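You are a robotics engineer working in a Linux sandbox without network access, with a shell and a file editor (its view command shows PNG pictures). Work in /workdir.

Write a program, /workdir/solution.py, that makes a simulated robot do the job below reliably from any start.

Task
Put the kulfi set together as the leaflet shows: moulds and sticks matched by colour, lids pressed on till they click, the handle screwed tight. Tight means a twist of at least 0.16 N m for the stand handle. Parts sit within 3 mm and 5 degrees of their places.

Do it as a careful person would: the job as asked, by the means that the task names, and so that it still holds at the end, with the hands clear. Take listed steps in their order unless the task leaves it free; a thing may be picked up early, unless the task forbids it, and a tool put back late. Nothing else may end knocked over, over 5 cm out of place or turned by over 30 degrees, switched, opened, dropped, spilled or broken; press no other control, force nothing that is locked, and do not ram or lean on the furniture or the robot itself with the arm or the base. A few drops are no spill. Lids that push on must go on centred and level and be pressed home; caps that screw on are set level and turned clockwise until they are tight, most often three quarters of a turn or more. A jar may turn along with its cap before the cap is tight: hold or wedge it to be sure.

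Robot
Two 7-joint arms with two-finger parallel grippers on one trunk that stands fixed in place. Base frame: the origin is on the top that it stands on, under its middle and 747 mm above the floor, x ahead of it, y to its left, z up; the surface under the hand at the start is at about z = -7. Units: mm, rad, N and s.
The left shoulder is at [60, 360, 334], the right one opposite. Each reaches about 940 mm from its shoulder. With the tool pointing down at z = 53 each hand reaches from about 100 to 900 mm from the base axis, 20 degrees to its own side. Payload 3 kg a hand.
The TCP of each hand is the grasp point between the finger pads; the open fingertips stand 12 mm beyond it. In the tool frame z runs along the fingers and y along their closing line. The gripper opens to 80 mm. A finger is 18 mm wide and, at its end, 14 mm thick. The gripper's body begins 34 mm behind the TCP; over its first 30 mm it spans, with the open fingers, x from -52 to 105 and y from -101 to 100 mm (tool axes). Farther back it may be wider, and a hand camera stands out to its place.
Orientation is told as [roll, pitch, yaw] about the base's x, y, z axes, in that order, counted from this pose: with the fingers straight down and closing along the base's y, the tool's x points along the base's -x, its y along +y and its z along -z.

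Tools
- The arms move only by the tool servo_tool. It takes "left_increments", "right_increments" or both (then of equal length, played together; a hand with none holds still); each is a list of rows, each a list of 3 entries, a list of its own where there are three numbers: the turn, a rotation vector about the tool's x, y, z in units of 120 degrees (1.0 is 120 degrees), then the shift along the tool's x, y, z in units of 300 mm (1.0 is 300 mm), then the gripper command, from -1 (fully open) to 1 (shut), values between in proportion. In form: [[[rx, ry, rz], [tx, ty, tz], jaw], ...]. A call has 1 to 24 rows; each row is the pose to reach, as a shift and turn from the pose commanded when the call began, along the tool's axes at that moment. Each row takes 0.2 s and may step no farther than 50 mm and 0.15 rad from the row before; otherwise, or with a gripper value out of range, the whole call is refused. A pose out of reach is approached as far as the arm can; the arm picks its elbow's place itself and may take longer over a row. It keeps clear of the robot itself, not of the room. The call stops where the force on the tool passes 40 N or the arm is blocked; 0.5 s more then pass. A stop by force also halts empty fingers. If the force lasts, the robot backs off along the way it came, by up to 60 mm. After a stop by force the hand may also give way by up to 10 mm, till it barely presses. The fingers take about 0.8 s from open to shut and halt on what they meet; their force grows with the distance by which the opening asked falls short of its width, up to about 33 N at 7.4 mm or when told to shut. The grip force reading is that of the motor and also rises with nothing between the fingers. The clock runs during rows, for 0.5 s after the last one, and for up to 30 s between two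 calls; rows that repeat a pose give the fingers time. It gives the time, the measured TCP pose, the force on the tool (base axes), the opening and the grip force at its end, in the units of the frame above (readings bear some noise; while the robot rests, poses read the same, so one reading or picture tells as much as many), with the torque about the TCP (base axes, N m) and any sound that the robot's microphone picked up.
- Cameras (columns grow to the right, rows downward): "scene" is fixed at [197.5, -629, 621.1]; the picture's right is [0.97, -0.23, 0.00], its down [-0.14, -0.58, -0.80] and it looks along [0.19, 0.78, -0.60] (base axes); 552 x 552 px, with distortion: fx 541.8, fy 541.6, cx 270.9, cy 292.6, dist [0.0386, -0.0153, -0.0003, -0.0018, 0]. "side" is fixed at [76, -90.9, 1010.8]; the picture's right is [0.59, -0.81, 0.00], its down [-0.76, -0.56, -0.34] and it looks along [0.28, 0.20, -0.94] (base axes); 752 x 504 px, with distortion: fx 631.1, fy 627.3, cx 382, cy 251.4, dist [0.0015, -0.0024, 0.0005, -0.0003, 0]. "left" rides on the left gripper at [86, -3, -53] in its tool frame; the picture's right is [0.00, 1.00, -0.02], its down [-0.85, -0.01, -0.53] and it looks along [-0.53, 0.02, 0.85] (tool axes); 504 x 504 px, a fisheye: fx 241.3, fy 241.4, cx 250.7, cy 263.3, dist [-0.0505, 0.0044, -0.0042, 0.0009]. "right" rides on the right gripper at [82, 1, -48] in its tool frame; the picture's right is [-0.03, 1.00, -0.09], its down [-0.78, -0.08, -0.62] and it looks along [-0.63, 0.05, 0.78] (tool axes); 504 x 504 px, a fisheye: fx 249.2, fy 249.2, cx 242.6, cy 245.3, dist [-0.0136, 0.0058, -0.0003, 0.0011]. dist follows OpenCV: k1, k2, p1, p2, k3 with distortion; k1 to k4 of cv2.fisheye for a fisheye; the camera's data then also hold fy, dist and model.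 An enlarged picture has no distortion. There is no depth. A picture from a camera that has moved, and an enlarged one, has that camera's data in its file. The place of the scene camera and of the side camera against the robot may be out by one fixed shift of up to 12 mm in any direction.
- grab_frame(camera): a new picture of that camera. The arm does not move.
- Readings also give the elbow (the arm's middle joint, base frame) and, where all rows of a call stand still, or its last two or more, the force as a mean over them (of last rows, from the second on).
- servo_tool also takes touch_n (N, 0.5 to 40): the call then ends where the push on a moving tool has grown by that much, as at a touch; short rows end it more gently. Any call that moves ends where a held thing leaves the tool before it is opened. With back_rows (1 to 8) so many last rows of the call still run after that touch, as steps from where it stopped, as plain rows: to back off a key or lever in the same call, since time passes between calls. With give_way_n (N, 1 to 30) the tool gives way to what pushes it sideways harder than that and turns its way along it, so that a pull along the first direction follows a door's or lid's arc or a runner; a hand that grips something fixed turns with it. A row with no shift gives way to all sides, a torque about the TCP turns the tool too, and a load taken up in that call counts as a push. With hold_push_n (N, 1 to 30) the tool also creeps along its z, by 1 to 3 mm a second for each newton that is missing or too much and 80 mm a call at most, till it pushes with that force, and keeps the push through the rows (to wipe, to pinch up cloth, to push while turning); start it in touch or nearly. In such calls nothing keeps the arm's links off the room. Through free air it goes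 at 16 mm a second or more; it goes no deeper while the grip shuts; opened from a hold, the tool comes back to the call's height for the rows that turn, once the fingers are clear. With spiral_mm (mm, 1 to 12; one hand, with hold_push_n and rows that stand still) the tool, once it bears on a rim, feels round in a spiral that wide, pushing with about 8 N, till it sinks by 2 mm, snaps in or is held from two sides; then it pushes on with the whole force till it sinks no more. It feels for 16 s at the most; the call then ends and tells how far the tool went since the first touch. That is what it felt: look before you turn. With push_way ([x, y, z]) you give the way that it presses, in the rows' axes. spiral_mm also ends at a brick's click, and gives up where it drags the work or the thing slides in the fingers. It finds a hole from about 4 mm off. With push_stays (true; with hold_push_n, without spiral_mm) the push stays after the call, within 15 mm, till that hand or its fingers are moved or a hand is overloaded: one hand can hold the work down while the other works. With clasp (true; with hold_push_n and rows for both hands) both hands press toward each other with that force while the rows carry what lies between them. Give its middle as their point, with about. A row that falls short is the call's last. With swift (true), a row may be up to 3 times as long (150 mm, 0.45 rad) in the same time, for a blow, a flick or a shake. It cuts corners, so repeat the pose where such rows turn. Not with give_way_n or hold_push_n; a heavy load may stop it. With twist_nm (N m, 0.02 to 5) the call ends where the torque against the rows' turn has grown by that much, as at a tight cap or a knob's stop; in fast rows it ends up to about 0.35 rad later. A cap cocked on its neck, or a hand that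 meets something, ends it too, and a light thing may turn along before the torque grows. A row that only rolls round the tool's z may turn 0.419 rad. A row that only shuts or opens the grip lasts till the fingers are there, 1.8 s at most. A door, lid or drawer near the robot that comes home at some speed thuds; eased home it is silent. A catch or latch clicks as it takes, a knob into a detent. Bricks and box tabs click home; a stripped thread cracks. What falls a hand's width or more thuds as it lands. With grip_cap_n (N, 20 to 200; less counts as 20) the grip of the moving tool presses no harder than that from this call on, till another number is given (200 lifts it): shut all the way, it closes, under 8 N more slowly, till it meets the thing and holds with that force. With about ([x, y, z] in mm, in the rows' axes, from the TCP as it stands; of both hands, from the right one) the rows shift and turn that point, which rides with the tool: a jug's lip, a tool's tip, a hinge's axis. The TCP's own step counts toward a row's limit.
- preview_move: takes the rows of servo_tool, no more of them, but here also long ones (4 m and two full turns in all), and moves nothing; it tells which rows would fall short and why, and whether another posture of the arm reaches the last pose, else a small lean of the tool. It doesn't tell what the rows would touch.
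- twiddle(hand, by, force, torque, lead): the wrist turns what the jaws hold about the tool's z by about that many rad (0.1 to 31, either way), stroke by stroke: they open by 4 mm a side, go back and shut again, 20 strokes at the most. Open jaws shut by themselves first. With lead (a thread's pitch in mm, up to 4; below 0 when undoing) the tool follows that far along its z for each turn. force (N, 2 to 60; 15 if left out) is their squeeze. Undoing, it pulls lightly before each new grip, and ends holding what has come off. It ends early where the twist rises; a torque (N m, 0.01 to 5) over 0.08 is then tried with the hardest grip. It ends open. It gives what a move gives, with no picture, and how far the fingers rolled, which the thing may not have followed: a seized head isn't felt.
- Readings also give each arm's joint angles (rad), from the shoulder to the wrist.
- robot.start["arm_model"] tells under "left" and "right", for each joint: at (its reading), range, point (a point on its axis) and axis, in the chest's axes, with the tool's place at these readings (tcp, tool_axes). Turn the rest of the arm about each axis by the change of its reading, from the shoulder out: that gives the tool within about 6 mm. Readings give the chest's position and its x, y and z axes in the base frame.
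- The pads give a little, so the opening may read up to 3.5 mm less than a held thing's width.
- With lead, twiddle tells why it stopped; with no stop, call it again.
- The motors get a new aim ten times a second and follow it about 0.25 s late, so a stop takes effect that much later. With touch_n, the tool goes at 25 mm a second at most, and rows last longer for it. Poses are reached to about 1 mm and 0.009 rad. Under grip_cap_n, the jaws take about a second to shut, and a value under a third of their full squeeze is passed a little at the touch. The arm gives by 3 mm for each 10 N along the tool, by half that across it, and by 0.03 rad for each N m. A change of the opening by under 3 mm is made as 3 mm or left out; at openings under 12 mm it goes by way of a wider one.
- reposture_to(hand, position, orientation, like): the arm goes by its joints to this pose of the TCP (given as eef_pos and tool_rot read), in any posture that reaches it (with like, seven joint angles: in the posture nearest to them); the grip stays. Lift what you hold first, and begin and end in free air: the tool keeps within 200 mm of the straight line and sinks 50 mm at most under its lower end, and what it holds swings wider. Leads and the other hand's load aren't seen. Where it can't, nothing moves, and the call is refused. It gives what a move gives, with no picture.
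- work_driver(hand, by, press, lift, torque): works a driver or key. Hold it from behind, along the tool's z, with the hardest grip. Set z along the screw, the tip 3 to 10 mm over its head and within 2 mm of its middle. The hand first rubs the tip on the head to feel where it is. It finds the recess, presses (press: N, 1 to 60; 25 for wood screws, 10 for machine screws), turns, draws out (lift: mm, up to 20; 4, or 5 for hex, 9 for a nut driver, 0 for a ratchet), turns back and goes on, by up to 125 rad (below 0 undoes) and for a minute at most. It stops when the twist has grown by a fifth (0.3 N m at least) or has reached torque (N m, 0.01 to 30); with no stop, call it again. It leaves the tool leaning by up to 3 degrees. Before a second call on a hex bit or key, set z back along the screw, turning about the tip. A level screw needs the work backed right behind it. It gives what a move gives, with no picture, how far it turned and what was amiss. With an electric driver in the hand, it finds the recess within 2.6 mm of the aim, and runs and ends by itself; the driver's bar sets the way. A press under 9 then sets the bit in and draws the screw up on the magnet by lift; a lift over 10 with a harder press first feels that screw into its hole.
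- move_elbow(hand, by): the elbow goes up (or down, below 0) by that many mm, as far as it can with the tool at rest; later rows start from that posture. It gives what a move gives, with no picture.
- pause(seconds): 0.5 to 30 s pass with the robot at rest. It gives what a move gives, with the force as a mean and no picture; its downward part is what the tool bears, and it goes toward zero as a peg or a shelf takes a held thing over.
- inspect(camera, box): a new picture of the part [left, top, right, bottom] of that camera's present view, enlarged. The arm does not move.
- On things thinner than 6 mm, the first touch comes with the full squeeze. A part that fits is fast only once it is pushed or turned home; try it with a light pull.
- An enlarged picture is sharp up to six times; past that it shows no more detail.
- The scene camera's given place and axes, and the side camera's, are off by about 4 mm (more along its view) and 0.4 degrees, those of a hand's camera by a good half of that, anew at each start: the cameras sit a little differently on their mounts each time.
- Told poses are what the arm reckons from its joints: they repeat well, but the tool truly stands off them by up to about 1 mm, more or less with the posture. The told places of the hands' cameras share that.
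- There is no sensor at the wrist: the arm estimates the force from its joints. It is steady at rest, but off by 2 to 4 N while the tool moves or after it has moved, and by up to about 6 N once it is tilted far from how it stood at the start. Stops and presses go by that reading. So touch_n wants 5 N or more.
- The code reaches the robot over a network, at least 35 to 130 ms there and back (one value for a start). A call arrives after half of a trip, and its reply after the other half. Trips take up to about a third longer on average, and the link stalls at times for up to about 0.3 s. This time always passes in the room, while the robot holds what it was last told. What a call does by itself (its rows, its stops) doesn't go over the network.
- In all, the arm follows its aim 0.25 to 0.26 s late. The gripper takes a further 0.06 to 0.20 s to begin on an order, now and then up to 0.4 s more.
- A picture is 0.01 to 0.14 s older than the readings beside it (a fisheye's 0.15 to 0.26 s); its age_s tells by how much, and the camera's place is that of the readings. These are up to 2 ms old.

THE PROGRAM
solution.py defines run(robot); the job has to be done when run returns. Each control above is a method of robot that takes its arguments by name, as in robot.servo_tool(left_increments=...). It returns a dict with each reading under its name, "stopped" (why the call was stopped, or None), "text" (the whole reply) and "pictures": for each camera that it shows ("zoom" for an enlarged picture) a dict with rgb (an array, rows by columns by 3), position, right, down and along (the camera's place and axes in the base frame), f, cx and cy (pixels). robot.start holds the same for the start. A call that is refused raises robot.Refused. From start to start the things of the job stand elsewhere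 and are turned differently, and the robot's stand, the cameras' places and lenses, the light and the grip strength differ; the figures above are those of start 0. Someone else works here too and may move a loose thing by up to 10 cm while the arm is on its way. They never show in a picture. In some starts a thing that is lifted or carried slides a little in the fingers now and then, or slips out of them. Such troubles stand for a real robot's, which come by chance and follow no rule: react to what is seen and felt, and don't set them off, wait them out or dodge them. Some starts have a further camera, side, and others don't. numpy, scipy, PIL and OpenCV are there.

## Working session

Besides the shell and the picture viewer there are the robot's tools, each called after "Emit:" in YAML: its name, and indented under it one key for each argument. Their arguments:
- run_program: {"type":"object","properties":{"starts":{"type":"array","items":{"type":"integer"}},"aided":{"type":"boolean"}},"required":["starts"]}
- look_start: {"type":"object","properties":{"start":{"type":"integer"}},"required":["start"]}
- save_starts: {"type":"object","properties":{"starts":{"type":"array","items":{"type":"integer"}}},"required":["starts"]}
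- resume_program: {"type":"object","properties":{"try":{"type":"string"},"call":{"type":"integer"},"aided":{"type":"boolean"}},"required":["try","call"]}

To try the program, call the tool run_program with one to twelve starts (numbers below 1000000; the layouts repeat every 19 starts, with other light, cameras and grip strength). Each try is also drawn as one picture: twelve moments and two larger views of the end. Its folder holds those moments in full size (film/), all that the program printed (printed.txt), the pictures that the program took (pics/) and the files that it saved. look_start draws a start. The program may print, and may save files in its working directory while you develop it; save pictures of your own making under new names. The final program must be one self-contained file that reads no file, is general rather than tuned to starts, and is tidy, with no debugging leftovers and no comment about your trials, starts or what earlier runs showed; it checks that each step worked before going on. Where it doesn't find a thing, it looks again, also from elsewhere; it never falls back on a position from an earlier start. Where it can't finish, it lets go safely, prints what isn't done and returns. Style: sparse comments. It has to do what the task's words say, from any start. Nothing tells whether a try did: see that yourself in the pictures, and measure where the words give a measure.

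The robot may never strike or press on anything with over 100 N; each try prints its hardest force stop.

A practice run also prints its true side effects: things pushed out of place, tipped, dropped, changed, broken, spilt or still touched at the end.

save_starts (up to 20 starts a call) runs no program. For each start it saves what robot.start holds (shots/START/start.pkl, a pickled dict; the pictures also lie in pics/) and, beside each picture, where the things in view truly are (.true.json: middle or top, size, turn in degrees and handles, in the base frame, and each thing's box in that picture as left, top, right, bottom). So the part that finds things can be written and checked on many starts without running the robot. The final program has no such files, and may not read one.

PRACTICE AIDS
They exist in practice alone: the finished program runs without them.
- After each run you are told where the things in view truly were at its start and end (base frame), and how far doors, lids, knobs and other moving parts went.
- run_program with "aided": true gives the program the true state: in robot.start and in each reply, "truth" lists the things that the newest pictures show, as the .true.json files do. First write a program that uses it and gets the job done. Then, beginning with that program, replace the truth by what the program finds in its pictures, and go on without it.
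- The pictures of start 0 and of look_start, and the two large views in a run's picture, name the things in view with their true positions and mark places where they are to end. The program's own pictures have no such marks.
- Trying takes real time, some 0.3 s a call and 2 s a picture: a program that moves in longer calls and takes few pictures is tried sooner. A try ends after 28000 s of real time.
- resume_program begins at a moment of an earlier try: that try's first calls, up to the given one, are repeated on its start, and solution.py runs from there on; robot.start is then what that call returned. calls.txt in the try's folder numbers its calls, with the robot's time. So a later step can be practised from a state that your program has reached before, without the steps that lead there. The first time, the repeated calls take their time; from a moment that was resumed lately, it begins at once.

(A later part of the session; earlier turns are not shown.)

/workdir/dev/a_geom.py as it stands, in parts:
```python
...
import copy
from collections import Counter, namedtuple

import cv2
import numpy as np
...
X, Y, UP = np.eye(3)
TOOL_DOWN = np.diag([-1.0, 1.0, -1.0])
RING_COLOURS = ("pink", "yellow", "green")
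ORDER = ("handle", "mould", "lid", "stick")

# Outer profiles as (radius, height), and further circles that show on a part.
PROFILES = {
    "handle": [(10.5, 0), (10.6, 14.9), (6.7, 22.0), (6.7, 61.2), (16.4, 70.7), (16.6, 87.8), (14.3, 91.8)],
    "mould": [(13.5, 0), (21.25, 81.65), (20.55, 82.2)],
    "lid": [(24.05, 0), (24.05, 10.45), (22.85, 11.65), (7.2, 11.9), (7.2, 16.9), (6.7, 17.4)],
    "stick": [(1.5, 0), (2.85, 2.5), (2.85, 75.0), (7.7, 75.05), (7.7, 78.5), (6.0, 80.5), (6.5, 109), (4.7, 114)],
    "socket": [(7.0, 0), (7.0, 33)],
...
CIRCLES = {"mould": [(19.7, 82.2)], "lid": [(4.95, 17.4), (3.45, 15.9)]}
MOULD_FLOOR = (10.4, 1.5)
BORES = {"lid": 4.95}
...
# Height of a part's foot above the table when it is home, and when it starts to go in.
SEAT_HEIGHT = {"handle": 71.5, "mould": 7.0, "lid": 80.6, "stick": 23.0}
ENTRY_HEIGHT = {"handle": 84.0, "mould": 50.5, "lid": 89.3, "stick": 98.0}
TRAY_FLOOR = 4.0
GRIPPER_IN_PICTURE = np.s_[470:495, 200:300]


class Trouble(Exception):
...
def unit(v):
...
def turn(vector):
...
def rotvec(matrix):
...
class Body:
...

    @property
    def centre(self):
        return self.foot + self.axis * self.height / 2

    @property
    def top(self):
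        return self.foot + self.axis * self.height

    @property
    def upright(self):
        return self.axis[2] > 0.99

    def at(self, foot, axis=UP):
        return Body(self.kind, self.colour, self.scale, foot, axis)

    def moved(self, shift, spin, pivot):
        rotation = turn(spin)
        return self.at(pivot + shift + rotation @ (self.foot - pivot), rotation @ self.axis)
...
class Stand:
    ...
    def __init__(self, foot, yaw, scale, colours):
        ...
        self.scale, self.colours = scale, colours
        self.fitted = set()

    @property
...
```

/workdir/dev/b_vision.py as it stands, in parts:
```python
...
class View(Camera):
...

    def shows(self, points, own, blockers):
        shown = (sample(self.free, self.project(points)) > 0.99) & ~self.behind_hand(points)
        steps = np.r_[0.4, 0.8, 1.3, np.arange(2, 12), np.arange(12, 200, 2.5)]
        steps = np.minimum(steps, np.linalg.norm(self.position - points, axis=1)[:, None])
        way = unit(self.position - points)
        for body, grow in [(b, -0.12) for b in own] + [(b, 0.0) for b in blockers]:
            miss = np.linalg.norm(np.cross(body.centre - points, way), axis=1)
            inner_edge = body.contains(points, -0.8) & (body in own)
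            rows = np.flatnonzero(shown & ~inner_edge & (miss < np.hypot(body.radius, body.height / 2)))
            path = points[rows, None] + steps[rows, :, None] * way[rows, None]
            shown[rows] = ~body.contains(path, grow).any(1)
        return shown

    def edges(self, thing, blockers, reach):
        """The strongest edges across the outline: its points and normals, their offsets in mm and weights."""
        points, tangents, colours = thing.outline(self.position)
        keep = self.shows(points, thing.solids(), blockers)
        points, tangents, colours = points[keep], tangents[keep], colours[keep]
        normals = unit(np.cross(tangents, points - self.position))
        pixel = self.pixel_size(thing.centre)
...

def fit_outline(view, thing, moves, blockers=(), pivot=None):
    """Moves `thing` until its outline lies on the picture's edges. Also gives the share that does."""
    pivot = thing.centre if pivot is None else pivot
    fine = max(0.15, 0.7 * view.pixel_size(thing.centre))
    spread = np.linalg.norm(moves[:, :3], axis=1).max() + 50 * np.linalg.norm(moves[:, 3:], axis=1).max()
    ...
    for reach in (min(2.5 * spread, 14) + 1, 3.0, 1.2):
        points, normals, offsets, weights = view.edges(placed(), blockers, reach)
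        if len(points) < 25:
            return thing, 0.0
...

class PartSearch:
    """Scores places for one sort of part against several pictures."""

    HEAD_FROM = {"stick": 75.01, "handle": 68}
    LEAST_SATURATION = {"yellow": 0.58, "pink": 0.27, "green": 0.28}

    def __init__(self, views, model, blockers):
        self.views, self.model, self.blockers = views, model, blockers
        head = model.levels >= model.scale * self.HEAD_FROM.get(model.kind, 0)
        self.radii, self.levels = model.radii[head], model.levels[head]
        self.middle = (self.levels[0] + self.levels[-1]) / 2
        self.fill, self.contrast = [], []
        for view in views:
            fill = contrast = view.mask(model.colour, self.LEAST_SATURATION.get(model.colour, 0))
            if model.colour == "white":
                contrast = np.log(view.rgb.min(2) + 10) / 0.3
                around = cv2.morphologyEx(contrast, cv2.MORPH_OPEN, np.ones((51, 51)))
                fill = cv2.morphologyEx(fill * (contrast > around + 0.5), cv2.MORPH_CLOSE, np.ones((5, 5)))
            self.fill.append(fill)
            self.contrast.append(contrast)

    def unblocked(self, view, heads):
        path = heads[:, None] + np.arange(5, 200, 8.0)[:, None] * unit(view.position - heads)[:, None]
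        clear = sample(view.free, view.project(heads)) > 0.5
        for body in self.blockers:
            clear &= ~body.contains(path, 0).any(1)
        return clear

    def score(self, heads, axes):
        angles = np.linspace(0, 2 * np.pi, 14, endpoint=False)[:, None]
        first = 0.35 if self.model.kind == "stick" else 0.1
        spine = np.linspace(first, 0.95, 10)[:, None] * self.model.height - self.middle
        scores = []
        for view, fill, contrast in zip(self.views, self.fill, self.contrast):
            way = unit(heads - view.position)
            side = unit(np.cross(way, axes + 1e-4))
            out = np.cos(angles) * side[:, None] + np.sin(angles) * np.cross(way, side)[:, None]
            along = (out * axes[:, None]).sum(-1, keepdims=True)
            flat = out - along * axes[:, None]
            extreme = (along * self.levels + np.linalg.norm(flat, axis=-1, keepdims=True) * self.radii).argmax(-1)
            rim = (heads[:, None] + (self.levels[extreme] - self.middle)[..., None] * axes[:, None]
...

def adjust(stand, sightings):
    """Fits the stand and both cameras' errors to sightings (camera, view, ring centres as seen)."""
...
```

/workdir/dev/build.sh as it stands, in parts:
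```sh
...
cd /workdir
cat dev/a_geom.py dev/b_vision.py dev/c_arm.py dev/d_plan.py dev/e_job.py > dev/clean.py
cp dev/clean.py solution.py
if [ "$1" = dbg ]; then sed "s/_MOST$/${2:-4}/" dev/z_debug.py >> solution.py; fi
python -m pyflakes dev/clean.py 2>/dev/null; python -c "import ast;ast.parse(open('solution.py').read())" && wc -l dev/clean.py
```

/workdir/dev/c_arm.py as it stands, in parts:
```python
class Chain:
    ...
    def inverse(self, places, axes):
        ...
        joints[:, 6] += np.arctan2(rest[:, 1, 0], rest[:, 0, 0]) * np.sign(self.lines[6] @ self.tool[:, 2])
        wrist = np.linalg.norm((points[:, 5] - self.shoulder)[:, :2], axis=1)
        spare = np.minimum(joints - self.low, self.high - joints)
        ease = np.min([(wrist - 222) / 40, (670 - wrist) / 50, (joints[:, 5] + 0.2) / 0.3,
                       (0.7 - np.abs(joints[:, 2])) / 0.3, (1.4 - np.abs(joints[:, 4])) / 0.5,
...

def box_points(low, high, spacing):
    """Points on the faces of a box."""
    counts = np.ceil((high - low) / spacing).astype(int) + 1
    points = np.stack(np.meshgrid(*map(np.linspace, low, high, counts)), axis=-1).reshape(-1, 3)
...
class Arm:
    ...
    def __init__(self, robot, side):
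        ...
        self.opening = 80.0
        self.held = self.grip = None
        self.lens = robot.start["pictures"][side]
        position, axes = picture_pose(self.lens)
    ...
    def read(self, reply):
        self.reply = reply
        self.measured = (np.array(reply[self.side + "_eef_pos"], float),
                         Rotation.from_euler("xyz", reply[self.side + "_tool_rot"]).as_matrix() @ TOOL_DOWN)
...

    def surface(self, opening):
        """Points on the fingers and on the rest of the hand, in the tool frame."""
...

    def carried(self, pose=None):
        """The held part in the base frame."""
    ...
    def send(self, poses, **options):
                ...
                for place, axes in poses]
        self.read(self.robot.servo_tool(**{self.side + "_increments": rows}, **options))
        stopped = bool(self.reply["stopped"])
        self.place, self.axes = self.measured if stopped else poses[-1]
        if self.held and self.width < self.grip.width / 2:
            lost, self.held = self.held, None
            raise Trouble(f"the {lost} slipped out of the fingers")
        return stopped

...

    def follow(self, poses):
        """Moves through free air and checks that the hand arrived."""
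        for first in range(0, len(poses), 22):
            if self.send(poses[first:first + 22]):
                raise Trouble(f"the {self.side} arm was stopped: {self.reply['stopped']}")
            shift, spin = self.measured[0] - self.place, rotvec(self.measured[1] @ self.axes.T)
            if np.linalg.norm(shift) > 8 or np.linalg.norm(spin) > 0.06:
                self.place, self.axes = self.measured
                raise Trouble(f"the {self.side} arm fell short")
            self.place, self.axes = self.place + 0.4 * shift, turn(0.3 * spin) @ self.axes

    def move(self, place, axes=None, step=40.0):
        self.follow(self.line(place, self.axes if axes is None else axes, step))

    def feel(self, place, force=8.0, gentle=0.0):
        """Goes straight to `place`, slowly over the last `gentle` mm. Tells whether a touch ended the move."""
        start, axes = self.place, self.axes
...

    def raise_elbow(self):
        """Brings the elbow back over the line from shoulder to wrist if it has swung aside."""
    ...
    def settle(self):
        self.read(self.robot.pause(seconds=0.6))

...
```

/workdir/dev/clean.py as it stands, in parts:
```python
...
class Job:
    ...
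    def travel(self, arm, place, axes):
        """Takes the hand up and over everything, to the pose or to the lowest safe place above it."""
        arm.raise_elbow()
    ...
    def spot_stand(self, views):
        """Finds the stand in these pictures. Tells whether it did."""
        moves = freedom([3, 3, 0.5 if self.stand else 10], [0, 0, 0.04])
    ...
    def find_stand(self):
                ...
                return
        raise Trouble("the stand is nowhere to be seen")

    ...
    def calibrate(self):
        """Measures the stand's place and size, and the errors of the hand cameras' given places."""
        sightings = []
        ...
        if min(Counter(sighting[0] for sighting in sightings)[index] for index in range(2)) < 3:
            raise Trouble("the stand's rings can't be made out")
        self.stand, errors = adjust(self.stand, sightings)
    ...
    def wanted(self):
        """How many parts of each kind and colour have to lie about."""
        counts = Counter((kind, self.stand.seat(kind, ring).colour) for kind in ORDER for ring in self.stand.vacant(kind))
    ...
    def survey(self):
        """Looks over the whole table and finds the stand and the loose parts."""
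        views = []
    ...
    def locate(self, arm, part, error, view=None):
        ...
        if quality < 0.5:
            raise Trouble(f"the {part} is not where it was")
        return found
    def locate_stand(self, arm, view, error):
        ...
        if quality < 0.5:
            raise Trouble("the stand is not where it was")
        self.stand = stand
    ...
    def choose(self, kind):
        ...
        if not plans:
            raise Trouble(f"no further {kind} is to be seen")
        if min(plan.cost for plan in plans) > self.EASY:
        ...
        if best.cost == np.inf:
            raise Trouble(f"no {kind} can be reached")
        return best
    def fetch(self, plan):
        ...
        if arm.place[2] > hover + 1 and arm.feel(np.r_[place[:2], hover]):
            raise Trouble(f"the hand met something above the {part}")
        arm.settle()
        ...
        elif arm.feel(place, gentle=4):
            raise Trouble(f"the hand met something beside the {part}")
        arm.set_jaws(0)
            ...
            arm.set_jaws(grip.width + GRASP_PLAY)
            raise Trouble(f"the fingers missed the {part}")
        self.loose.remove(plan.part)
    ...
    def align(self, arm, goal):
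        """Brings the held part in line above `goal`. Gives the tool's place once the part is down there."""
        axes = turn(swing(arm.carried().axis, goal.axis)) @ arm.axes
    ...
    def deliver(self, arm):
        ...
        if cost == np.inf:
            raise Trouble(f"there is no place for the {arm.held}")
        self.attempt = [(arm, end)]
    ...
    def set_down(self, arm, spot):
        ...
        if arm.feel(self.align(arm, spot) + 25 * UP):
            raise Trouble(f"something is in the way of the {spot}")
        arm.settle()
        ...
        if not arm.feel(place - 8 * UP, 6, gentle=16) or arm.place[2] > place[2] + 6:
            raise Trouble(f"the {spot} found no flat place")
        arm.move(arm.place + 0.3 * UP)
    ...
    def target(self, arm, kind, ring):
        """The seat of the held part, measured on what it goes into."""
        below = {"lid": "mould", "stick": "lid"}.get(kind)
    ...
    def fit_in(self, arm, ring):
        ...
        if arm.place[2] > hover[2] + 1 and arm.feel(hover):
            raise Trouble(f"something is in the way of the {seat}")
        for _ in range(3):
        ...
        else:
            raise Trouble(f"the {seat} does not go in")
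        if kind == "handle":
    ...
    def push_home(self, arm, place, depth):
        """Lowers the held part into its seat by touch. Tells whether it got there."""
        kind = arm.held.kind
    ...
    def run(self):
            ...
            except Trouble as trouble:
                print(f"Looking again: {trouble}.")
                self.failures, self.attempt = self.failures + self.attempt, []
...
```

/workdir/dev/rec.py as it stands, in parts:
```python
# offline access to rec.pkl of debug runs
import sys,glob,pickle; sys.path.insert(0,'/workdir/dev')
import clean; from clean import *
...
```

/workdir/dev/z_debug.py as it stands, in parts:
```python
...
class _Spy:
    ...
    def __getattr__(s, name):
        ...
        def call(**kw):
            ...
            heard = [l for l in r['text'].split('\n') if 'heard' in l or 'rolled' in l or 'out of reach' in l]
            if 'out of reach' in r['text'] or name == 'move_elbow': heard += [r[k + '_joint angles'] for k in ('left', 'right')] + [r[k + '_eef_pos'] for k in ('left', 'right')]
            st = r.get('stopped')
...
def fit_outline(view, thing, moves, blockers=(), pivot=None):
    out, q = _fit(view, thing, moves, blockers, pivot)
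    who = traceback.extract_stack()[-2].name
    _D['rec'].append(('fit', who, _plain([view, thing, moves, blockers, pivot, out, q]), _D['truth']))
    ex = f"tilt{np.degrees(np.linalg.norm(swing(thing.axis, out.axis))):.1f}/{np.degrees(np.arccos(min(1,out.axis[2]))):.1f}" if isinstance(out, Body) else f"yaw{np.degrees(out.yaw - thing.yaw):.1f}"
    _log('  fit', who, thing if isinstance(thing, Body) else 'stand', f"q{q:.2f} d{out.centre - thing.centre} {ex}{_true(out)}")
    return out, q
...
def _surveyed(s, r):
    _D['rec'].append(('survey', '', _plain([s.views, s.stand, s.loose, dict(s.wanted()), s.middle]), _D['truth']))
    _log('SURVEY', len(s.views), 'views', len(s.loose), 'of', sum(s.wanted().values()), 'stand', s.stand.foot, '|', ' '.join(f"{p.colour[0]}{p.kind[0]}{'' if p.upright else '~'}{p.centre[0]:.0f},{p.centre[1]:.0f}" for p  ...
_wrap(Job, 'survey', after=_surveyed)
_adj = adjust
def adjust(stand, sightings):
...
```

```bash
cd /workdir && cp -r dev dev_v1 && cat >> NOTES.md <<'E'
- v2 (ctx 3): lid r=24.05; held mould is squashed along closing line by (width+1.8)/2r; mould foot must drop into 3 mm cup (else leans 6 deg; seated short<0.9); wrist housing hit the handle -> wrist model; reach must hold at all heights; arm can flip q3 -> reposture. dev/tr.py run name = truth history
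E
python - <<'E'
import sys; sys.path.insert(0,'dev')
from ed import *
sub('a_geom.py',('MOULD_FLOOR = (10.4, 1.5)','MOULD_FLOOR = (10.6, 1.5)'),('"mould": 7.0,','"mould": 6.5,'),
('''    def at(self, foot, axis=UP):
        return Body(self.kind, self.colour, self.scale, foot, axis)
''','''    @property
    def tilt(self):
        return np.linalg.norm(swing(UP, self.axis))

    def at(self, foot, axis=UP):
        return Body(self.kind, self.colour, self.scale, foot, axis)

    def laid(self, ground, bearing):
        """The part lying on its side with its middle over `ground`."""
        slope = (self.radius - self.radii[0]) / max(self.levels[self.radii.argmax()], 1)
        along = heading(bearing)
        return self.at(ground + self.radii[0] * UP - along * self.height / 2, unit(along + slope * UP))

    def resembles(self, other):
        return (self.kind == other.kind and np.linalg.norm(self.centre - other.centre) < 9
                and self.axis @ other.axis > 0.94)
'''))
# ---- vision
func('b_vision.py','shows','''
    def shows(self, points, own, blockers):
        shown = (sample(self.free, self.project(points)) > 0.99) & ~self.behind_hand(points)
        steps = np.r_[0.4, 0.8, 1.3, np.arange(2, 12), np.arange(12, 200, 2.5)]
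        for body in own:
            shown &= self.passes(points, body, -0.12, steps) | body.contains(points, -0.8)
        for body in blockers:
            shown &= self.passes(points, body, 0.0, steps)
        return shown

    def passes(self, points, body, grow, steps):
        """Whether the line of sight to each point misses the body."""
        way = unit(self.position - points)
        clear = np.linalg.norm(np.cross(body.centre - points, way), axis=1) > np.hypot(body.radius, body.height / 2)
        rows = np.flatnonzero(~clear)
        steps = np.minimum(steps, np.linalg.norm(self.position - points[rows], axis=1)[:, None])
        clear[rows] = ~body.contains(points[rows, None] + steps[..., None] * way[rows, None], grow).any(1)
        return clear
''')
sub('b_vision.py',('def fit_outline(view, thing','def fit_outline(views, thing'),("on the picture's edges","on the pictures' edges"),
('fine = max(0.15, 0.7 * view.pixel_size(thing.centre))','fine = max(0.15 if len(views) == 1 else 0.3, 0.7 * min(view.pixel_size(thing.centre) for view in views))'),
('''        points, normals, offsets, weights = view.edges(placed(), blockers, reach)
''','''        edges = [view.edges(placed(), blockers, reach) for view in views]
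        points, normals, offsets, weights = map(np.vstack, zip(*edges))
'''))
s=open('dev/b_vision.py').read(); a=s.index('class PartSearch'); b=s.index('def adjust')
s=s[:a]+'''class PartSearch:
    """Scores poses of one sort of part against several pictures. `model` stands on the table."""

    HEAD_FROM = {"stick": 75.01, "handle": 68}
    LEAST_SATURATION = {"yellow": 0.58, "pink": 0.27, "green": 0.28}

    def __init__(self, views, model, blockers):
        self.views, self.model, self.blockers = views, model, blockers
        head = model.levels >= model.scale * self.HEAD_FROM.get(model.kind, 0)
        self.radii, self.levels = model.radii[head], model.levels[head]
        self.middle = (self.levels[0] + self.levels[-1]) / 2
        self.maps = [self.prepare(view) for view in views]

    def prepare(self, view):
        """Maps of the part's colour, of its contrast, of the pixels that count and of where its head could be."""
        pixel = view.pixel_size(view.position + view.axes[:, 2] * (view.position - self.model.foot)[2])
        fill = contrast = view.mask(self.model.colour, self.LEAST_SATURATION.get(self.model.colour, 0))
        if self.model.colour == "white":
            contrast = np.log(view.rgb.min(2) + 10) / 0.3
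            around = cv2.morphologyEx(contrast, cv2.MORPH_OPEN, np.ones((int(70 / pixel) | 1,) * 2))
            fill = cv2.morphologyEx(fill * (contrast > around + 0.5), cv2.MORPH_CLOSE, np.ones((int(7 / pixel) | 1,) * 2))
        free = view.free.copy()
        for body in self.blockers:
            if body.colour == self.model.colour:
                cv2.fillConvexPoly(free, cv2.convexHull(np.rint(view.project(body.hull())).astype(np.int32)), 0)
        width = max(int(self.radii.max() / pixel), 1)
        return fill, contrast, free, cv2.blur(fill * free, (width, width))

    def unblocked(self, view, heads):
        clear = sample(view.free, view.project(heads)) > 0.5
        for body in self.blockers:
            clear &= view.passes(heads, body, 0.0, np.arange(5, 200, 8.0))
        return clear

    def coloured(self, heads):
        """Those places at which most of the pictures show the part's colour."""
        hits = np.array([sample(maps[3], view.project(heads)) > 0.6 for view, maps in zip(self.views, self.maps)])
        heads, hits = heads[hits.sum(0) >= 2], hits[:, hits.sum(0) >= 2]
        misses = ~hits & np.array([self.unblocked(view, heads) for view in self.views])
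        return heads[hits.sum(0) >= misses.sum(0) - 1]

    def score(self, heads, axes):
        angles = np.linspace(0, 2 * np.pi, 14, endpoint=False)[:, None]
        first = 0.35 if self.model.kind == "stick" else 0.1
        spine = np.linspace(first, 0.95, 10)[:, None] * self.model.height - self.middle
        scores = []
        for view, (fill, contrast, free, _) in zip(self.views, self.maps):
            way = unit(heads - view.position)
            side = unit(np.cross(way, axes + 1e-4))
            out = np.cos(angles) * side[:, None] + np.sin(angles) * np.cross(way, side)[:, None]
            along = (out * axes[:, None]).sum(-1, keepdims=True)
            flat = out - along * axes[:, None]
            extreme = (along * self.levels + np.linalg.norm(flat, axis=-1, keepdims=True) * self.radii).argmax(-1)
            rim = (heads[:, None] + (self.levels[extreme] - self.middle)[..., None] * axes[:, None]
                   + self.radii[extreme][..., None] * unit(flat))
            inner = view.project(rim - 1.5 * out + 2.5 * unit(heads[:, None] - rim))
            outer = view.project(rim + 3.5 * out)
            core = view.project(heads[:, None] + spine * axes[:, None])
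            if self.model.kind == "lid":
                core = view.project(0.6 * rim + 0.4 * heads[:, None])
            edge = sample(fill, inner) * np.clip(sample(contrast, inner) - sample(contrast, outer), 0, 1)
            free_edge, free_core = sample(free, outer), sample(view.free, core)
            value = (0.6 * (edge * free_edge).sum(1) / (free_edge.sum(1) + 1e-3)
                     + 0.4 * (sample(fill, core) * free_core).sum(1) / (free_core.sum(1) + 1e-3))
            scores.append(np.where((free_edge.mean(1) > 0.7) & self.unblocked(view, heads), value, -1))
        scores = -np.sort(-np.array(scores), axis=0)[:3]
        weights = (scores >= 0) * np.array([1, 1, 0.5])[:len(scores), None]
        return (scores * weights).sum(0) / np.maximum(weights.sum(0), 1.7)

    def standing(self, bounds):
        """Best places, as (score, body), for the part upright on a tray."""
        heads = self.coloured(ground_grid(bounds, 4, self.model.foot[2] + TRAY_FLOOR + self.middle).reshape(-1, 3))
        scores, found = self.score(heads, np.tile(UP, (len(heads), 1))), []
        nudges = ground_grid([(-3, 4)] * 2, 1, 0).reshape(-1, 3)
        while scores.max(initial=0) > 0.35 and len(found) < 12:
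            near = heads[scores.argmax()] + nudges
            values = self.score(near, np.tile(UP, (len(near), 1)))
            best = near[values >= values.max() - 0.02].mean(0)
            found.append((values.max(), self.model.at(best - self.middle * UP)))
            scores[np.linalg.norm(heads - best, axis=1) < max(self.radii.max(), 14)] = 0
        return found

    def tumbled(self, bounds):
        """Best poses, as (score, body), for the part lying any way on the table or on other things."""
        table, random = self.model.foot[2], np.random.default_rng(0)
        heads = self.coloured(np.vstack([ground_grid(bounds, 5, table + z).reshape(-1, 3) for z in range(8, 140, 5)]))
        raised = np.linalg.norm((heads - self.model.foot)[:, :2], axis=1) < 135
        heads = heads[(raised | (heads[:, 2] < table + 65))
                      & ~np.any([body.contains(heads, 0) for body in self.blockers], axis=0)]
        if not len(heads):
            return []

        def rate(poses):
            places, axes = poses[:, :3], unit(poses[:, 3:])
            lowest = (places[:, 2:] + (self.model.levels - self.middle) * axes[:, 2:]
                      - self.model.radii * np.hypot(axes[:, :1], axes[:, 1:2])).min(1)
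            return self.score(places, axes) - np.interp(lowest - table, [-30, -1, 5, 15], [1, 0, 0, 0.05])

        poses = np.c_[heads[random.integers(len(heads), size=8000)], 30 * unit(random.normal(size=(8000, 3)))]
        scores, seeds = rate(poses), []
        for _ in range(30):
            seeds.append(poses[scores.argmax()])
            scores[np.linalg.norm(poses - seeds[-1], axis=1) < 20] = -1
        seeds = np.array(seeds)
        for width in (5, 4, 3, 2, 1.5, 1):
            poses = seeds[:, None] + width * random.normal(size=(len(seeds), 60, 6)) * (np.arange(60) > 0)[:, None]
            scores = rate(poses.reshape(-1, 6)).reshape(len(seeds), -1)
            seeds = poses[np.arange(len(seeds)), scores.argmax(1)]
        found = []
        for row in np.argsort(-scores.max(1)):
            axis = unit(seeds[row, 3:])
            part = self.model.at(seeds[row, :3] - self.middle * axis, axis)
            if not any(part.resembles(other) for _, other in found):
                found.append((scores[row].max(), part))
        return found[:6]

    def refined(self, options):
        """The options with their outlines fitted, scored also by that fit."""
        fits = [fit_outline(self.views, part, freedom([2.5] * 3, [0.07] * 3), self.blockers) for _, part in options]
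        return [((score + quality) / 2, part) for (score, _), (part, quality) in zip(options, fits)]


def find_parts(views, wanted, stand, bounds, mistakes):
    """The loose parts, the clearest first, so that the rest is searched for behind them.

    Gives those that stand on a tray and those that seem to have fallen.
    """
    missing, standing, fallen = Counter(wanted), [], []
    for least in (0.85, 0.6):
        for kind, colour in +missing:
            search = PartSearch(views, Body(kind, colour, stand.scale, stand.foot), stand.solids() + standing + fallen)
            options = [(score, part, standing) for score, part in search.standing(bounds)
                       if np.linalg.norm(part.foot - stand.foot) > stand.radius]
            if least < 0.85:
                seats = [(0.7, search.model.at(stand.seat(kind, ring).foot)) for ring in stand.ready(kind)]
                options += [(score - 0.1, part, fallen) for score, part in search.refined(search.tumbled(bounds) + seats)]
            options = [(score - 0.15 * sum(map(part.resembles, mistakes)), part, group) for score, part, group in options]
            for score, part, group in sorted(options, key=lambda option: -option[0]):
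                taken = any(body.contains(np.vstack([part.hull(), part.centre]), -2.5).any() for body in standing + fallen)
                if score >= least and missing[kind, colour] and not taken:
                    group.append(part)
                    missing[kind, colour] -= 1
    return standing, fallen


'''+s[b:]
open('dev/b_vision.py','w').write(s)
sub('a_geom.py',('''        self.fitted = set()
''','''        self.radius = scale * PROFILES["plate"][0][0]
        self.fitted = set()
'''),('''    def moved(self, shift, spin, pivot):
        new = copy''','''    def ready(self, kind):
        """The vacant places that can take such a part now."""
        return [ring for ring in self.vacant(kind) if kind not in HOSTS or (HOSTS[kind], ring) in self.fitted]

    def moved(self, shift, spin, pivot):
        new = copy'''),('''"lid", "stick")
''','''"lid", "stick")
HOSTS = {"lid": "mould", "stick": "lid"}
'''))
# ---- arm
sub('c_arm.py',('''        wrist = np.linalg.norm((points[:, 5] - self.shoulder)[:, :2], axis=1)
''','''        wrist = np.linalg.norm(points[:, 5] - self.shoulder, axis=1)
'''),('(wrist - 222) / 40, (670 - wrist) / 50, (joints[:, 5] + 0.2) / 0.3,','(wrist - 224) / 40, (680 - wrist) / 50, (joints[:, 5] + 0.2) / 0.3, (joints[:, 1] + 0.95) / 0.2,'),
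('''

def box_points''','''
    def wrist_points(self, joints):
        """The middles of balls that hold the wrist's housings and the forearm's end."""
        _, _, points, lines = self.forward(joints)
        return points[:, 5:6] + np.array([[0, 0], [0, 70], [-80, 65], [-170, 20]]) @ lines[:, 4:6]


def box_points'''),
('''        self.held = self.grip = None
''','''        self.held = self.grip = self.other = None
        self.rest_place = self.chain.shoulder + 480 * X
        self.clicked = False
'''),
('''        self.reply = reply
''','''        self.reply = reply
'''),
('''    def carried(self''','''    def reach(self, places, axes):
        """Joint angles and ease for the poses, with the other arm at its rest place."""
        joints, ease = self.chain.inverse(places, axes)
        other = np.linspace(self.other.chain.shoulder, self.other.rest_place, 8)
        for points, least in ((places - 207 * axes[:, :, 2], np.linspace(250, 275, 8)),
                              (places + axes @ self.eye, 165), (places, np.linspace(150, 240, 8))):
            away = np.linalg.norm((points[:, None] - other)[..., :2], axis=2)
            ease = np.minimum(ease, (away - least).min(1) / 40)
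        return joints, ease

    def carried(self'''),
('''        self.read(self.robot.servo_tool(**{self.side + "_increments": rows}, **options))
''','''        self.call("servo_tool", **{self.side + "_increments": rows}, **options)
'''),
('''    def surface(self''','''    def call(self, control, **arguments):
        try:
            self.read(getattr(self.robot, control)(**arguments))
        except self.robot.Refused as refusal:
            raise Trouble(f"{control} was refused: {refusal}") from refusal
        self.clicked |= "snap" in self.reply["text"]
        if self.held and self.width < self.grip.width / 2:
            lost, self.held = self.held, None
            self.place, self.axes = self.measured
            raise Trouble(f"the {lost} slipped out of the fingers")

    def surface(self'''),
('''        if self.held and self.width < self.grip.width / 2:
            lost, self.held = self.held, None
            raise Trouble(f"the {lost} slipped out of the fingers")
        return stopped''','''        return stopped'''),
('self.read(self.robot.pause(seconds=0.6))','self.call("pause", seconds=0.6)'))
func('c_arm.py','follow','''
    def follow(self, poses):
        """Moves through free air and checks that the hand arrived. If not, it backs away along its path."""
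        path = [(self.place, self.axes)] + poses
        for first in range(0, len(poses), 22):
            self.send(poses[first:first + 22])
            why = self.reply["stopped"]
            shift, spin = self.measured[0] - self.place, rotvec(self.measured[1] @ self.axes.T)
            if why or np.linalg.norm(shift) > 8 or np.linalg.norm(spin) > 0.06:
                self.place, self.axes = self.measured
                gaps = [np.linalg.norm(place - self.place) + 100 * np.linalg.norm(axes - self.axes) for place, axes in path]
                back = max([row for row in range(np.argmin(gaps)) if gaps[row] > 60], default=0)
                self.send(self.line(*path[back])[:22])
                raise Trouble(f"the {self.side} arm did not get there ({why or 'out of reach'})")
            self.place, self.axes = self.place + 0.4 * shift, turn(0.3 * spin) @ self.axes
''')
func('c_arm.py','raise_elbow','''
    def untwist(self):
        """Takes up the same pose with the elbow up."""
        joints = self.chain.inverse(self.place[None], self.axes[None])[0][0]
        self.call("reposture_to", hand=self.side, position=self.place.tolist(), like=joints.tolist(),
                  orientation=Rotation.from_matrix(self.axes @ TOOL_DOWN).as_euler("xyz").tolist())
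        self.place, self.axes = self.measured

    def twiddle(self, angle, torque):
        self.call("twiddle", hand=self.side, by=angle, force=20, torque=torque, lead=THREAD_LEAD * np.sign(angle))
        (self.place, self.axes), self.opening = self.measured, self.width
''')
sub('a_geom.py',('TRAY_FLOOR = 4.0\n','TRAY_FLOOR = 4.0\nTHREAD_LEAD, TIGHT_TORQUE = 1.25, 0.28\n'))
E
cat > dev/d_plan.py <<'E'
# `foot` is the part's foot in the tool frame, `lean` the angle about the tool's y from its -z to the part's axis.
# A final grip can bring the part home; the others only serve to set it down elsewhere.
# With `lands`, the fingertips feel for what is under them before they close.
Grip = namedtuple("Grip", "foot lean width final lands")
Approach = namedtuple("Approach", "cost place axes")
Transfer = namedtuple("Transfer", "cost arm grip part start")
GRASP_PLAY, RELEASE_PLAY = 7.0, 3.0
FINGERTIP, PAD_MIDDLE, PAD_HALF_WIDTH = 12.0, 3.3, 9.0
# Height and radius at which a part is taken, from its top end and from its foot.
GRIP_SITES = {"handle": [(77.8, 16.6), (8, 10.6)], "mould": [(75.2, 21.25), (10, 15.2)],
              "lid": [(5.2, 24.05), (5.2, 24.05)], "stick": [(96, 6.5), (100, 6.5)]}


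def grips(part):
    """The ways to take the part from above as it stands or lies."""
    found = []
    if part.kind == "lid" and part.tilt < 0.7:
        found.append(Grip((0, 0, FINGERTIP + 11.8 * part.scale + 0.5), 0.0, 14.4 * part.scale, True, True))
    floor = part.hull()[:, 2].min()
    for slant in np.radians(np.arange(-48, 49, 12 if part.upright else 6)):
        for lean in [slant] if part.upright else [slant - part.tilt, slant + part.tilt]:
            from_foot = abs(lean) > 1.8
            level, radius = part.scale * np.array(GRIP_SITES[part.kind][int(from_foot)])
            corner = np.array([-PAD_HALF_WIDTH * np.clip(slant / 0.4, -1, 1), 0, FINGERTIP - PAD_MIDDLE])
            drop = PAD_HALF_WIDTH * abs(np.sin(slant)) + corner[2] * np.cos(slant)
            room = (part.foot + level * part.axis)[2] - floor - 0.8
            contact = PAD_MIDDLE * UP + max(1 - room / drop, 0) * corner
            final = {"handle": lean == 0, "lid": False}.get(part.kind, not from_foot)
            found.append(Grip(tuple(contact - level * UP @ tool_axes(0, lean)), lean, 2 * radius, final, room < drop))
    return found


class Relief:
    """Height maps, in 1 mm cells, of the things on the table, with the limits of the work area round `middle`."""

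    CORNER, SHAPE = np.array([0, -1000]), (800, 2000)
    MARGINS = (0.5, 1.8, 3, 5, 8, 13)
    PENALTIES = np.array([np.inf, 8, 4.5, 2.5, 1.2, 0.4, 0])
    HALF_WIDTH, FAR, WRIST = 590, 145, 78
    ROBOT = np.array([(60, 360, 115), (60, -360, 115), (0, 0, 120), (-1000, 0, 1050)])

    def __init__(self, middle, bodies, far=0.0):
        self.middle, self.bodies, self.layers = middle, bodies, {}
        self.far = max(middle[0] + self.FAR, far)

    def layer(self, beside, above):
        if (beside, above) not in self.layers:
            discs = []
            for body in self.bodies:
                levels = np.union1d(body.levels, np.arange(0, body.height, 6))
                radii = np.interp(levels, body.levels, body.radii)
                centres = body.foot + np.outer(levels, body.axis)
                discs.append(np.c_[centres[:, :2] - self.CORNER, radii + beside,
                                   centres[:, 2] + radii * np.hypot(*body.axis[:2]) + above])
            heights = np.full(self.SHAPE, self.middle[2] - 3, np.float32)
            for x, y, radius, top in sorted(np.vstack(discs), key=lambda disc: disc[3]):
                cv2.circle(heights, (round(y), round(x)), round(radius), float(top), -1)
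            self.layers[beside, above] = heights.ravel()
        return self.layers[beside, above]

    def cells(self, points):
        x, y = np.moveaxis(np.rint(points[..., :2] - self.CORNER).astype(int), -1, 0)
        return np.ravel_multi_index((x, y), self.SHAPE, mode="clip")

    def backdrop(self, points):
        """A slope that lies over the leaflet, which leans back behind the stand."""
        return self.middle[2] + np.clip((points[..., 0] - self.far) / 0.4, 0, 260)

    def admits(self, points):
        """Whether each set of points keeps off the robot's columns and the sides of the work area."""
        clear = [(np.hypot(points[..., 0] - x, points[..., 1] - y) > radius).all(-1) for x, y, radius in self.ROBOT]
        return np.all(clear, axis=0) & (np.abs(points[..., 1] - self.middle[1]).max(-1) < self.HALF_WIDTH)

    def headroom(self, points):
        """How far each set of points has to rise to pass well over everything near it."""
        needed = np.maximum(self.layer(100, 15)[self.cells(points)], self.backdrop(points) + 15)
        return (needed - points[..., 2]).max(-1)

    def wrist_room(self, balls):
        """The height by which each set of the wrist's balls is clear."""
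        below = np.maximum(self.layer(self.WRIST - 10, 0)[self.cells(balls)], self.backdrop(balls + 40 * X) + 10)
        return (balls[..., 2] - self.WRIST - below).min(-1)

    def penalty(self, fingers, rest):
        """The cost of the hand's nearness to things, for each of several poses."""
        points = np.concatenate([fingers, rest], axis=1)
        cells, heights = self.cells(points), points[..., 2]
        kept = sum((self.layer(margin, margin)[cells] < heights).all(1) for margin in self.MARGINS)
        over_slope = np.where(points[..., 0] > self.far - 20, heights - self.backdrop(points), np.inf).min(1)
        inside = (over_slope > -3) & (rest[..., 2].min(1) > self.middle[2] + 18) & self.admits(rest)
        return np.where(inside, self.PENALTIES[kept] + np.clip(1 - over_slope / 80, 0, 1), np.inf)


class Planner:
    """Chooses arms, grips and tool poses for one state of the table.

    Goals map poses of a part to the cost of going on from there, which is 0 for a seat.
    """

    def __init__(self, arms, middle, bodies, failures):
        self.arms, self.middle, self.bodies, self.failures = arms, middle, bodies, failures
        self.approaches, self.layers = {}, {}

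    def relief(self, part):
        """The relief without the part and what it sits on."""
        others = [body for body in self.bodies if body is not part and
                  (body.kind == "plate" or not part.upright or np.linalg.norm((body.centre - part.centre)[:2]) > 8)]
        relief = Relief(self.middle, others, part.hull()[:, 0].max() + 20)
        if len(others) == len(self.bodies):
            relief.layers = self.layers
        return relief

    def weigh(self, arm, part, grip, relief):
        spins = np.radians(np.arange(0, 360, 7.5)) + np.arctan2(part.axis[1], part.axis[0])
        axes = turn(swing(UP, part.axis)) @ turn(np.outer(spins, UP)) @ tool_axes(0, grip.lean)
        places = part.foot - axes @ grip.foot
        roll = np.abs(axes[:, 2, 1])
        cost = np.where(roll < (0.15 if grip.lands else 0.3), np.arccos(-axes[:, 2, 2].clip(-1, 1)) + 4 * roll, np.inf)
        rows = np.flatnonzero(cost < np.inf)
        play = GRASP_PLAY if part in self.bodies else RELEASE_PLAY
        cost[rows] += relief.penalty(*(places[rows, None] + points @ axes[rows].swapaxes(1, 2)
                                       for points in arm.surface(grip.width + play)))
        rows = np.flatnonzero(cost < np.inf)
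        if len(rows):
            lifts = np.array([0, 70, 170])[:, None, None] * UP
            joints, ease = arm.reach((places[rows] + lifts).reshape(-1, 3), np.tile(axes[rows], (len(lifts), 1, 1)))
            joints, ease = joints[:len(rows)], ease.reshape(len(lifts), -1).min(0)
            balls = arm.chain.wrist_points(joints)
            aside = relief.HALF_WIDTH - 50 - np.abs(balls[..., 1] - self.middle[1]).max(1)
            ease = np.min([ease, relief.wrist_room(balls) / 15, aside / 20], axis=0)
            cost[rows] += np.where(ease > 0, 1.5 * (1 - ease) ** 2 + 0.15 * np.abs(joints[:, 6]), np.inf)
        for culprit, failed in self.failures:
            alike = np.exp(-((axes - failed.axes) ** 2).sum((1, 2)))
            cost += (culprit is arm) * (np.linalg.norm(places - failed.place, axis=1) < 25) * (1 + 4 * alike)
        best = cost.argmin()
        return Approach(cost[best], places[best], axes[best])

    def options(self, part, pairs):
        """The best approach to the part for each pair of arm and grip."""
        relief = self.relief(part)
        for arm, grip in pairs:
            if (arm, part, grip) not in self.approaches:
                self.approaches[arm, part, grip] = self.weigh(arm, part, grip, relief)
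        return [self.approaches[arm, part, grip] for arm, grip in pairs]

    def transfer(self, part, goals):
        """The cheapest way to bring the part to one of the goals."""
        pairs = [(arm, grip) for arm in self.arms for grip in grips(part)
                 if (grip.final or any(goals.values())) and not (arm.held and part in self.bodies)]
        starts = dict(zip(pairs, self.options(part, pairs)))
        best = Transfer(np.inf, None, None, part, None)
        for goal in sorted(goals, key=goals.get):
            fitting = [pair for pair in pairs
                       if (pair[1].final or goals[goal]) and starts[pair].cost + goals[goal] < best.cost]
            for pair, end in zip(fitting, self.options(goal, fitting)):
                if starts[pair].cost + end.cost + goals[goal] < best.cost:
                    best = Transfer(starts[pair].cost + end.cost + goals[goal], *pair, part, starts[pair])
        return best

    def extended(self, goals, stopovers):
        """The goals together with those stopovers from which one of them can be reached."""
        costs = {spot: 4 + self.transfer(spot, goals).cost for spot in stopovers}
        return {**goals, **{spot: cost for spot, cost in costs.items() if cost < np.inf}}

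    def delivery(self, arm, goals):
        """The cheapest goal for the part that the arm holds, as (cost, goal, approach)."""
        ends = [(self.options(goal, [(arm, arm.grip)])[0], goal) for goal in goals if arm.grip.final or goals[goal]]
        return min([(end.cost + goals[goal], goal, end) for end, goal in ends] + [(np.inf, None, None)],
                   key=lambda option: option[0])


E
python - <<'E'
import sys; sys.path.insert(0,'/workdir/dev')
from ed import *
sub('d_plan.py',('''            found.append(Grip(tuple(contact - level * UP @ tool_axes(0, lean)), lean, 2 * radius, final, room < drop))''','''            foot = np.round(contact - level * UP @ tool_axes(0, lean), 2)
            found.append(Grip(tuple(foot), lean, 2 * radius, final, room < drop))'''))
E
cat > dev/e_job.py <<'E'
class Bench:
    """What is known of the table, and the ways to get about on it and to look at it."""

    def __init__(self, robot):
        self.arms = left, right = Arm(robot, "left"), Arm(robot, "right")
        left.other, right.other = right, left
        self.parked = set()
        self.stand = None
        self.middle = np.array([300.0, 0.0, 0.0])
        self.loose, self.unsure, self.mistakes, self.sockets, self.views = [], [], [], [], []
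        self.secured = set()

    def bodies(self):
        if not self.views:
            return [Body("unknown", None, 1, self.middle)]
        return self.stand.solids() + self.loose + self.sockets

    def travel(self, arm, place, axes):
        """Takes the hand up and over everything, to the pose or to the lowest safe place above it."""
        relief = Relief(self.middle, self.bodies())
        points = np.vstack(arm.surface(80) + ((arm.held.hull(),) if arm.held else ()))
        place = place + UP * max(relief.headroom(place + points @ axes.T), 0)
        change = arm.chain.inverse(place[None], axes[None])[0][0] - arm.joints
        joints = arm.joints + np.outer(np.linspace(0, 1, 41), change)
        places, turns = arm.chain.forward(joints)[:2]
        safe = places[:, 2] + np.maximum(relief.headroom(places[:, None] + points @ turns.swapaxes(1, 2)),
                                         30 - relief.wrist_room(arm.chain.wrist_points(joints)))
        pace = max(np.linalg.norm(np.diff(places, axis=0), axis=1).max() / 36,
                   np.linalg.norm(rotvec(turns[1:] @ turns[:-1].swapaxes(1, 2)), axis=1).max() / 0.13)
        first, last = max(arm.place[2], safe.max()), max(place[2], safe.max())
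        shares = eased(int(1.5 * (40 * pace + abs(last - first) / 100)) + 2)
        places, turns = arm.chain.forward(arm.joints + np.outer(shares, change))[:2]
        places[:, 2] = first + shares * (last - first)
        self.parked.discard(arm)
        arm.follow(arm.line(np.r_[arm.place[:2], first], arm.axes, 30))
        arm.follow(list(zip(places, turns)))
        arm.move(place, axes, 30)

    def park(self, arm):
        if arm not in self.parked:
            self.travel(arm, arm.rest_place, TOOL_DOWN)
            self.parked.add(arm)

    def bring(self, arm, place, axes):
        self.park(arm.other)
        if abs(arm.joints[2]) > 1.05:
            self.travel(arm, np.array([470, arm.outward * 250, 330.0]), TOOL_DOWN)
            arm.untwist()
        self.travel(arm, np.array(place, float), axes)

    def overview(self, arm):
        if not arm.held and arm.opening < 80:
            arm.set_jaws(80)
        view = arm.look()
        view.mask_hand([arm.carried(view.tool)] if arm.held else [])
        return view

    def bounds(self):
        return (110, self.middle[0] + 300), (self.middle[1] - 600, self.middle[1] + 600)

    def spot_stand(self, views):
        """Finds the stand in these pictures. Tells whether it did."""
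        moves = freedom([3, 3, 0 if self.stand else 10], [0, 0, 0.04])
        fits = [fit_outline([view], search_stand(view, self.bounds(), self.stand), moves) for view in views]
        fits = [fit for fit in fits if fit[1] > 0.6 and sorted(fit[0].colours) == sorted(2 * RING_COLOURS)]
        if fits:
            self.stand = max(fits, key=lambda fit: fit[1])[0]
        return bool(fits)

    def find_stand(self):
        self.stand = None
        for ahead, aside in ((420, 200), (480, 300), (380, 140)):
            views = []
            for arm in sorted(self.arms, key=lambda arm: arm.outward * arm.place[1]):
                self.travel(arm, np.array([ahead, arm.outward * aside, 280.0]), tool_axes(0, 0.35))
                views.append(self.overview(arm))
            if self.spot_stand(views):
                break
        else:
            raise Trouble("the stand is nowhere to be seen")
        self.middle = self.stand.foot
        for arm, least in zip(self.arms, (350, 470)):
            x, y, _ = arm.chain.shoulder
            aside = arm.outward * max(arm.outward * self.middle[1] + 470, least)
            arm.rest_place = np.array([x + np.sqrt(480 ** 2 - min((aside - y) ** 2, 1.2e5)), aside, 300])

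    def vantage_poses(self, arm, point, count):
        """Tool poses from which the camera sees the point in ways as different as can be."""
        yaw, pitch, distance = (v.ravel() for v in np.meshgrid(np.radians(np.arange(0, 360, 15)),
                                                               [-0.15, 0.2, 0.45], [200, 300]))
        axes = np.array([tool_axes(*angles) for angles in zip(yaw, pitch)])
        places = point - distance[:, None] * (axes @ arm.eye_axes[:, 2]) - axes @ arm.eye
        points = places[:, None] + np.vstack(arm.surface(80)) @ axes.swapaxes(1, 2)
        relief = Relief(self.middle, self.bodies())
        places[:, 2] += np.maximum(relief.headroom(points), 0)
        joints, ease = arm.reach(places, axes)
        rows = np.flatnonzero((ease > 0.3) & relief.admits(points) & (points[..., 0].max(1) < relief.far + 110))
        if len(rows) < count:
            return []
        traits = np.c_[axes.reshape(-1, 9), 3 * pitch, distance / 80][rows]
        chosen = [0]
        while len(chosen) < count:
            chosen.append(np.linalg.norm(traits[:, None] - traits[chosen], axis=2).min(1).argmax())
        return [(places[row], axes[row]) for row in sorted(rows[chosen], key=lambda row: joints[row, 6])]

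    def calibrate(self):
        """Measures the stand's place and size, and the errors of the hand cameras' given places."""
        sightings = []
        for arm in self.arms:
            for pose in self.vantage_poses(arm, self.stand.centre, 6):
                self.bring(arm, *pose)
                rough, _ = fit_outline([arm.look()], self.stand, freedom([6, 6, 8], [0, 0, 0.03]))
                view = arm.zoom(rough)
                stand, quality = fit_outline([view], rough, freedom([2, 2, 3], [0.02] * 3))
                if quality > 0.6:
                    self.stand = rough
                    sightings.append((self.arms.index(arm), view, stand.ring_centres()))
        if min(Counter(sighting[0] for sighting in sightings)[index] for index in range(2)) < 4:
            raise Trouble("the stand's rings can't be made out")
        self.stand, errors = adjust(self.stand, sightings)
        self.middle = self.stand.foot
        for arm, error in zip(self.arms, errors):
            arm.eye_error = error

    def wanted(self):
        """How many parts of each kind and colour have to lie about."""
        counts = Counter((kind, self.stand.seat(kind, ring).colour) for kind in ORDER for ring in self.stand.vacant(kind))
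        return counts - Counter((arm.held.kind, arm.held.colour) for arm in self.arms if arm.held)

    def survey(self):
        """Looks over the whole table and finds the stand and the loose parts."""
        views = []
        for ahead, offsets in ((70, (390, 240, 90)), (170, (430, 300, 160, 30))):
            for arm in sorted(self.arms, key=lambda arm: arm in self.parked):
                for offset in offsets[::-1] if arm not in self.parked else offsets:
                    place = [max(self.middle[0], 310) + ahead, self.middle[1] + arm.outward * offset, 260]
                    self.bring(arm, place, tool_axes(0, 0.35))
                    views.append(self.overview(arm))
            if self.spot_stand(views):
                standing, self.unsure = find_parts(views, self.wanted(), self.stand, self.bounds(), self.mistakes)
                self.loose, self.views = standing + self.unsure, views
                for part in standing:
                    self.note_socket(part)
                if len(self.loose) == sum(self.wanted().values()):
                    break
        if self.views is not views:
            raise Trouble("the stand is nowhere to be seen")

    def note_socket(self, part):
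        """A stick that stands on the tray does so in a socket."""
        if part.kind == "stick" and part.upright and part.foot[2] < self.middle[2] + 12:
            self.sockets = [socket for socket in self.sockets if np.linalg.norm(socket.foot - part.foot) > 20]
            self.sockets.append(Body("socket", None, part.scale, part.foot + 25 * (part.axis - UP)))

    def examine(self, guess):
        """Measures from several sides a part that seems to have fallen."""
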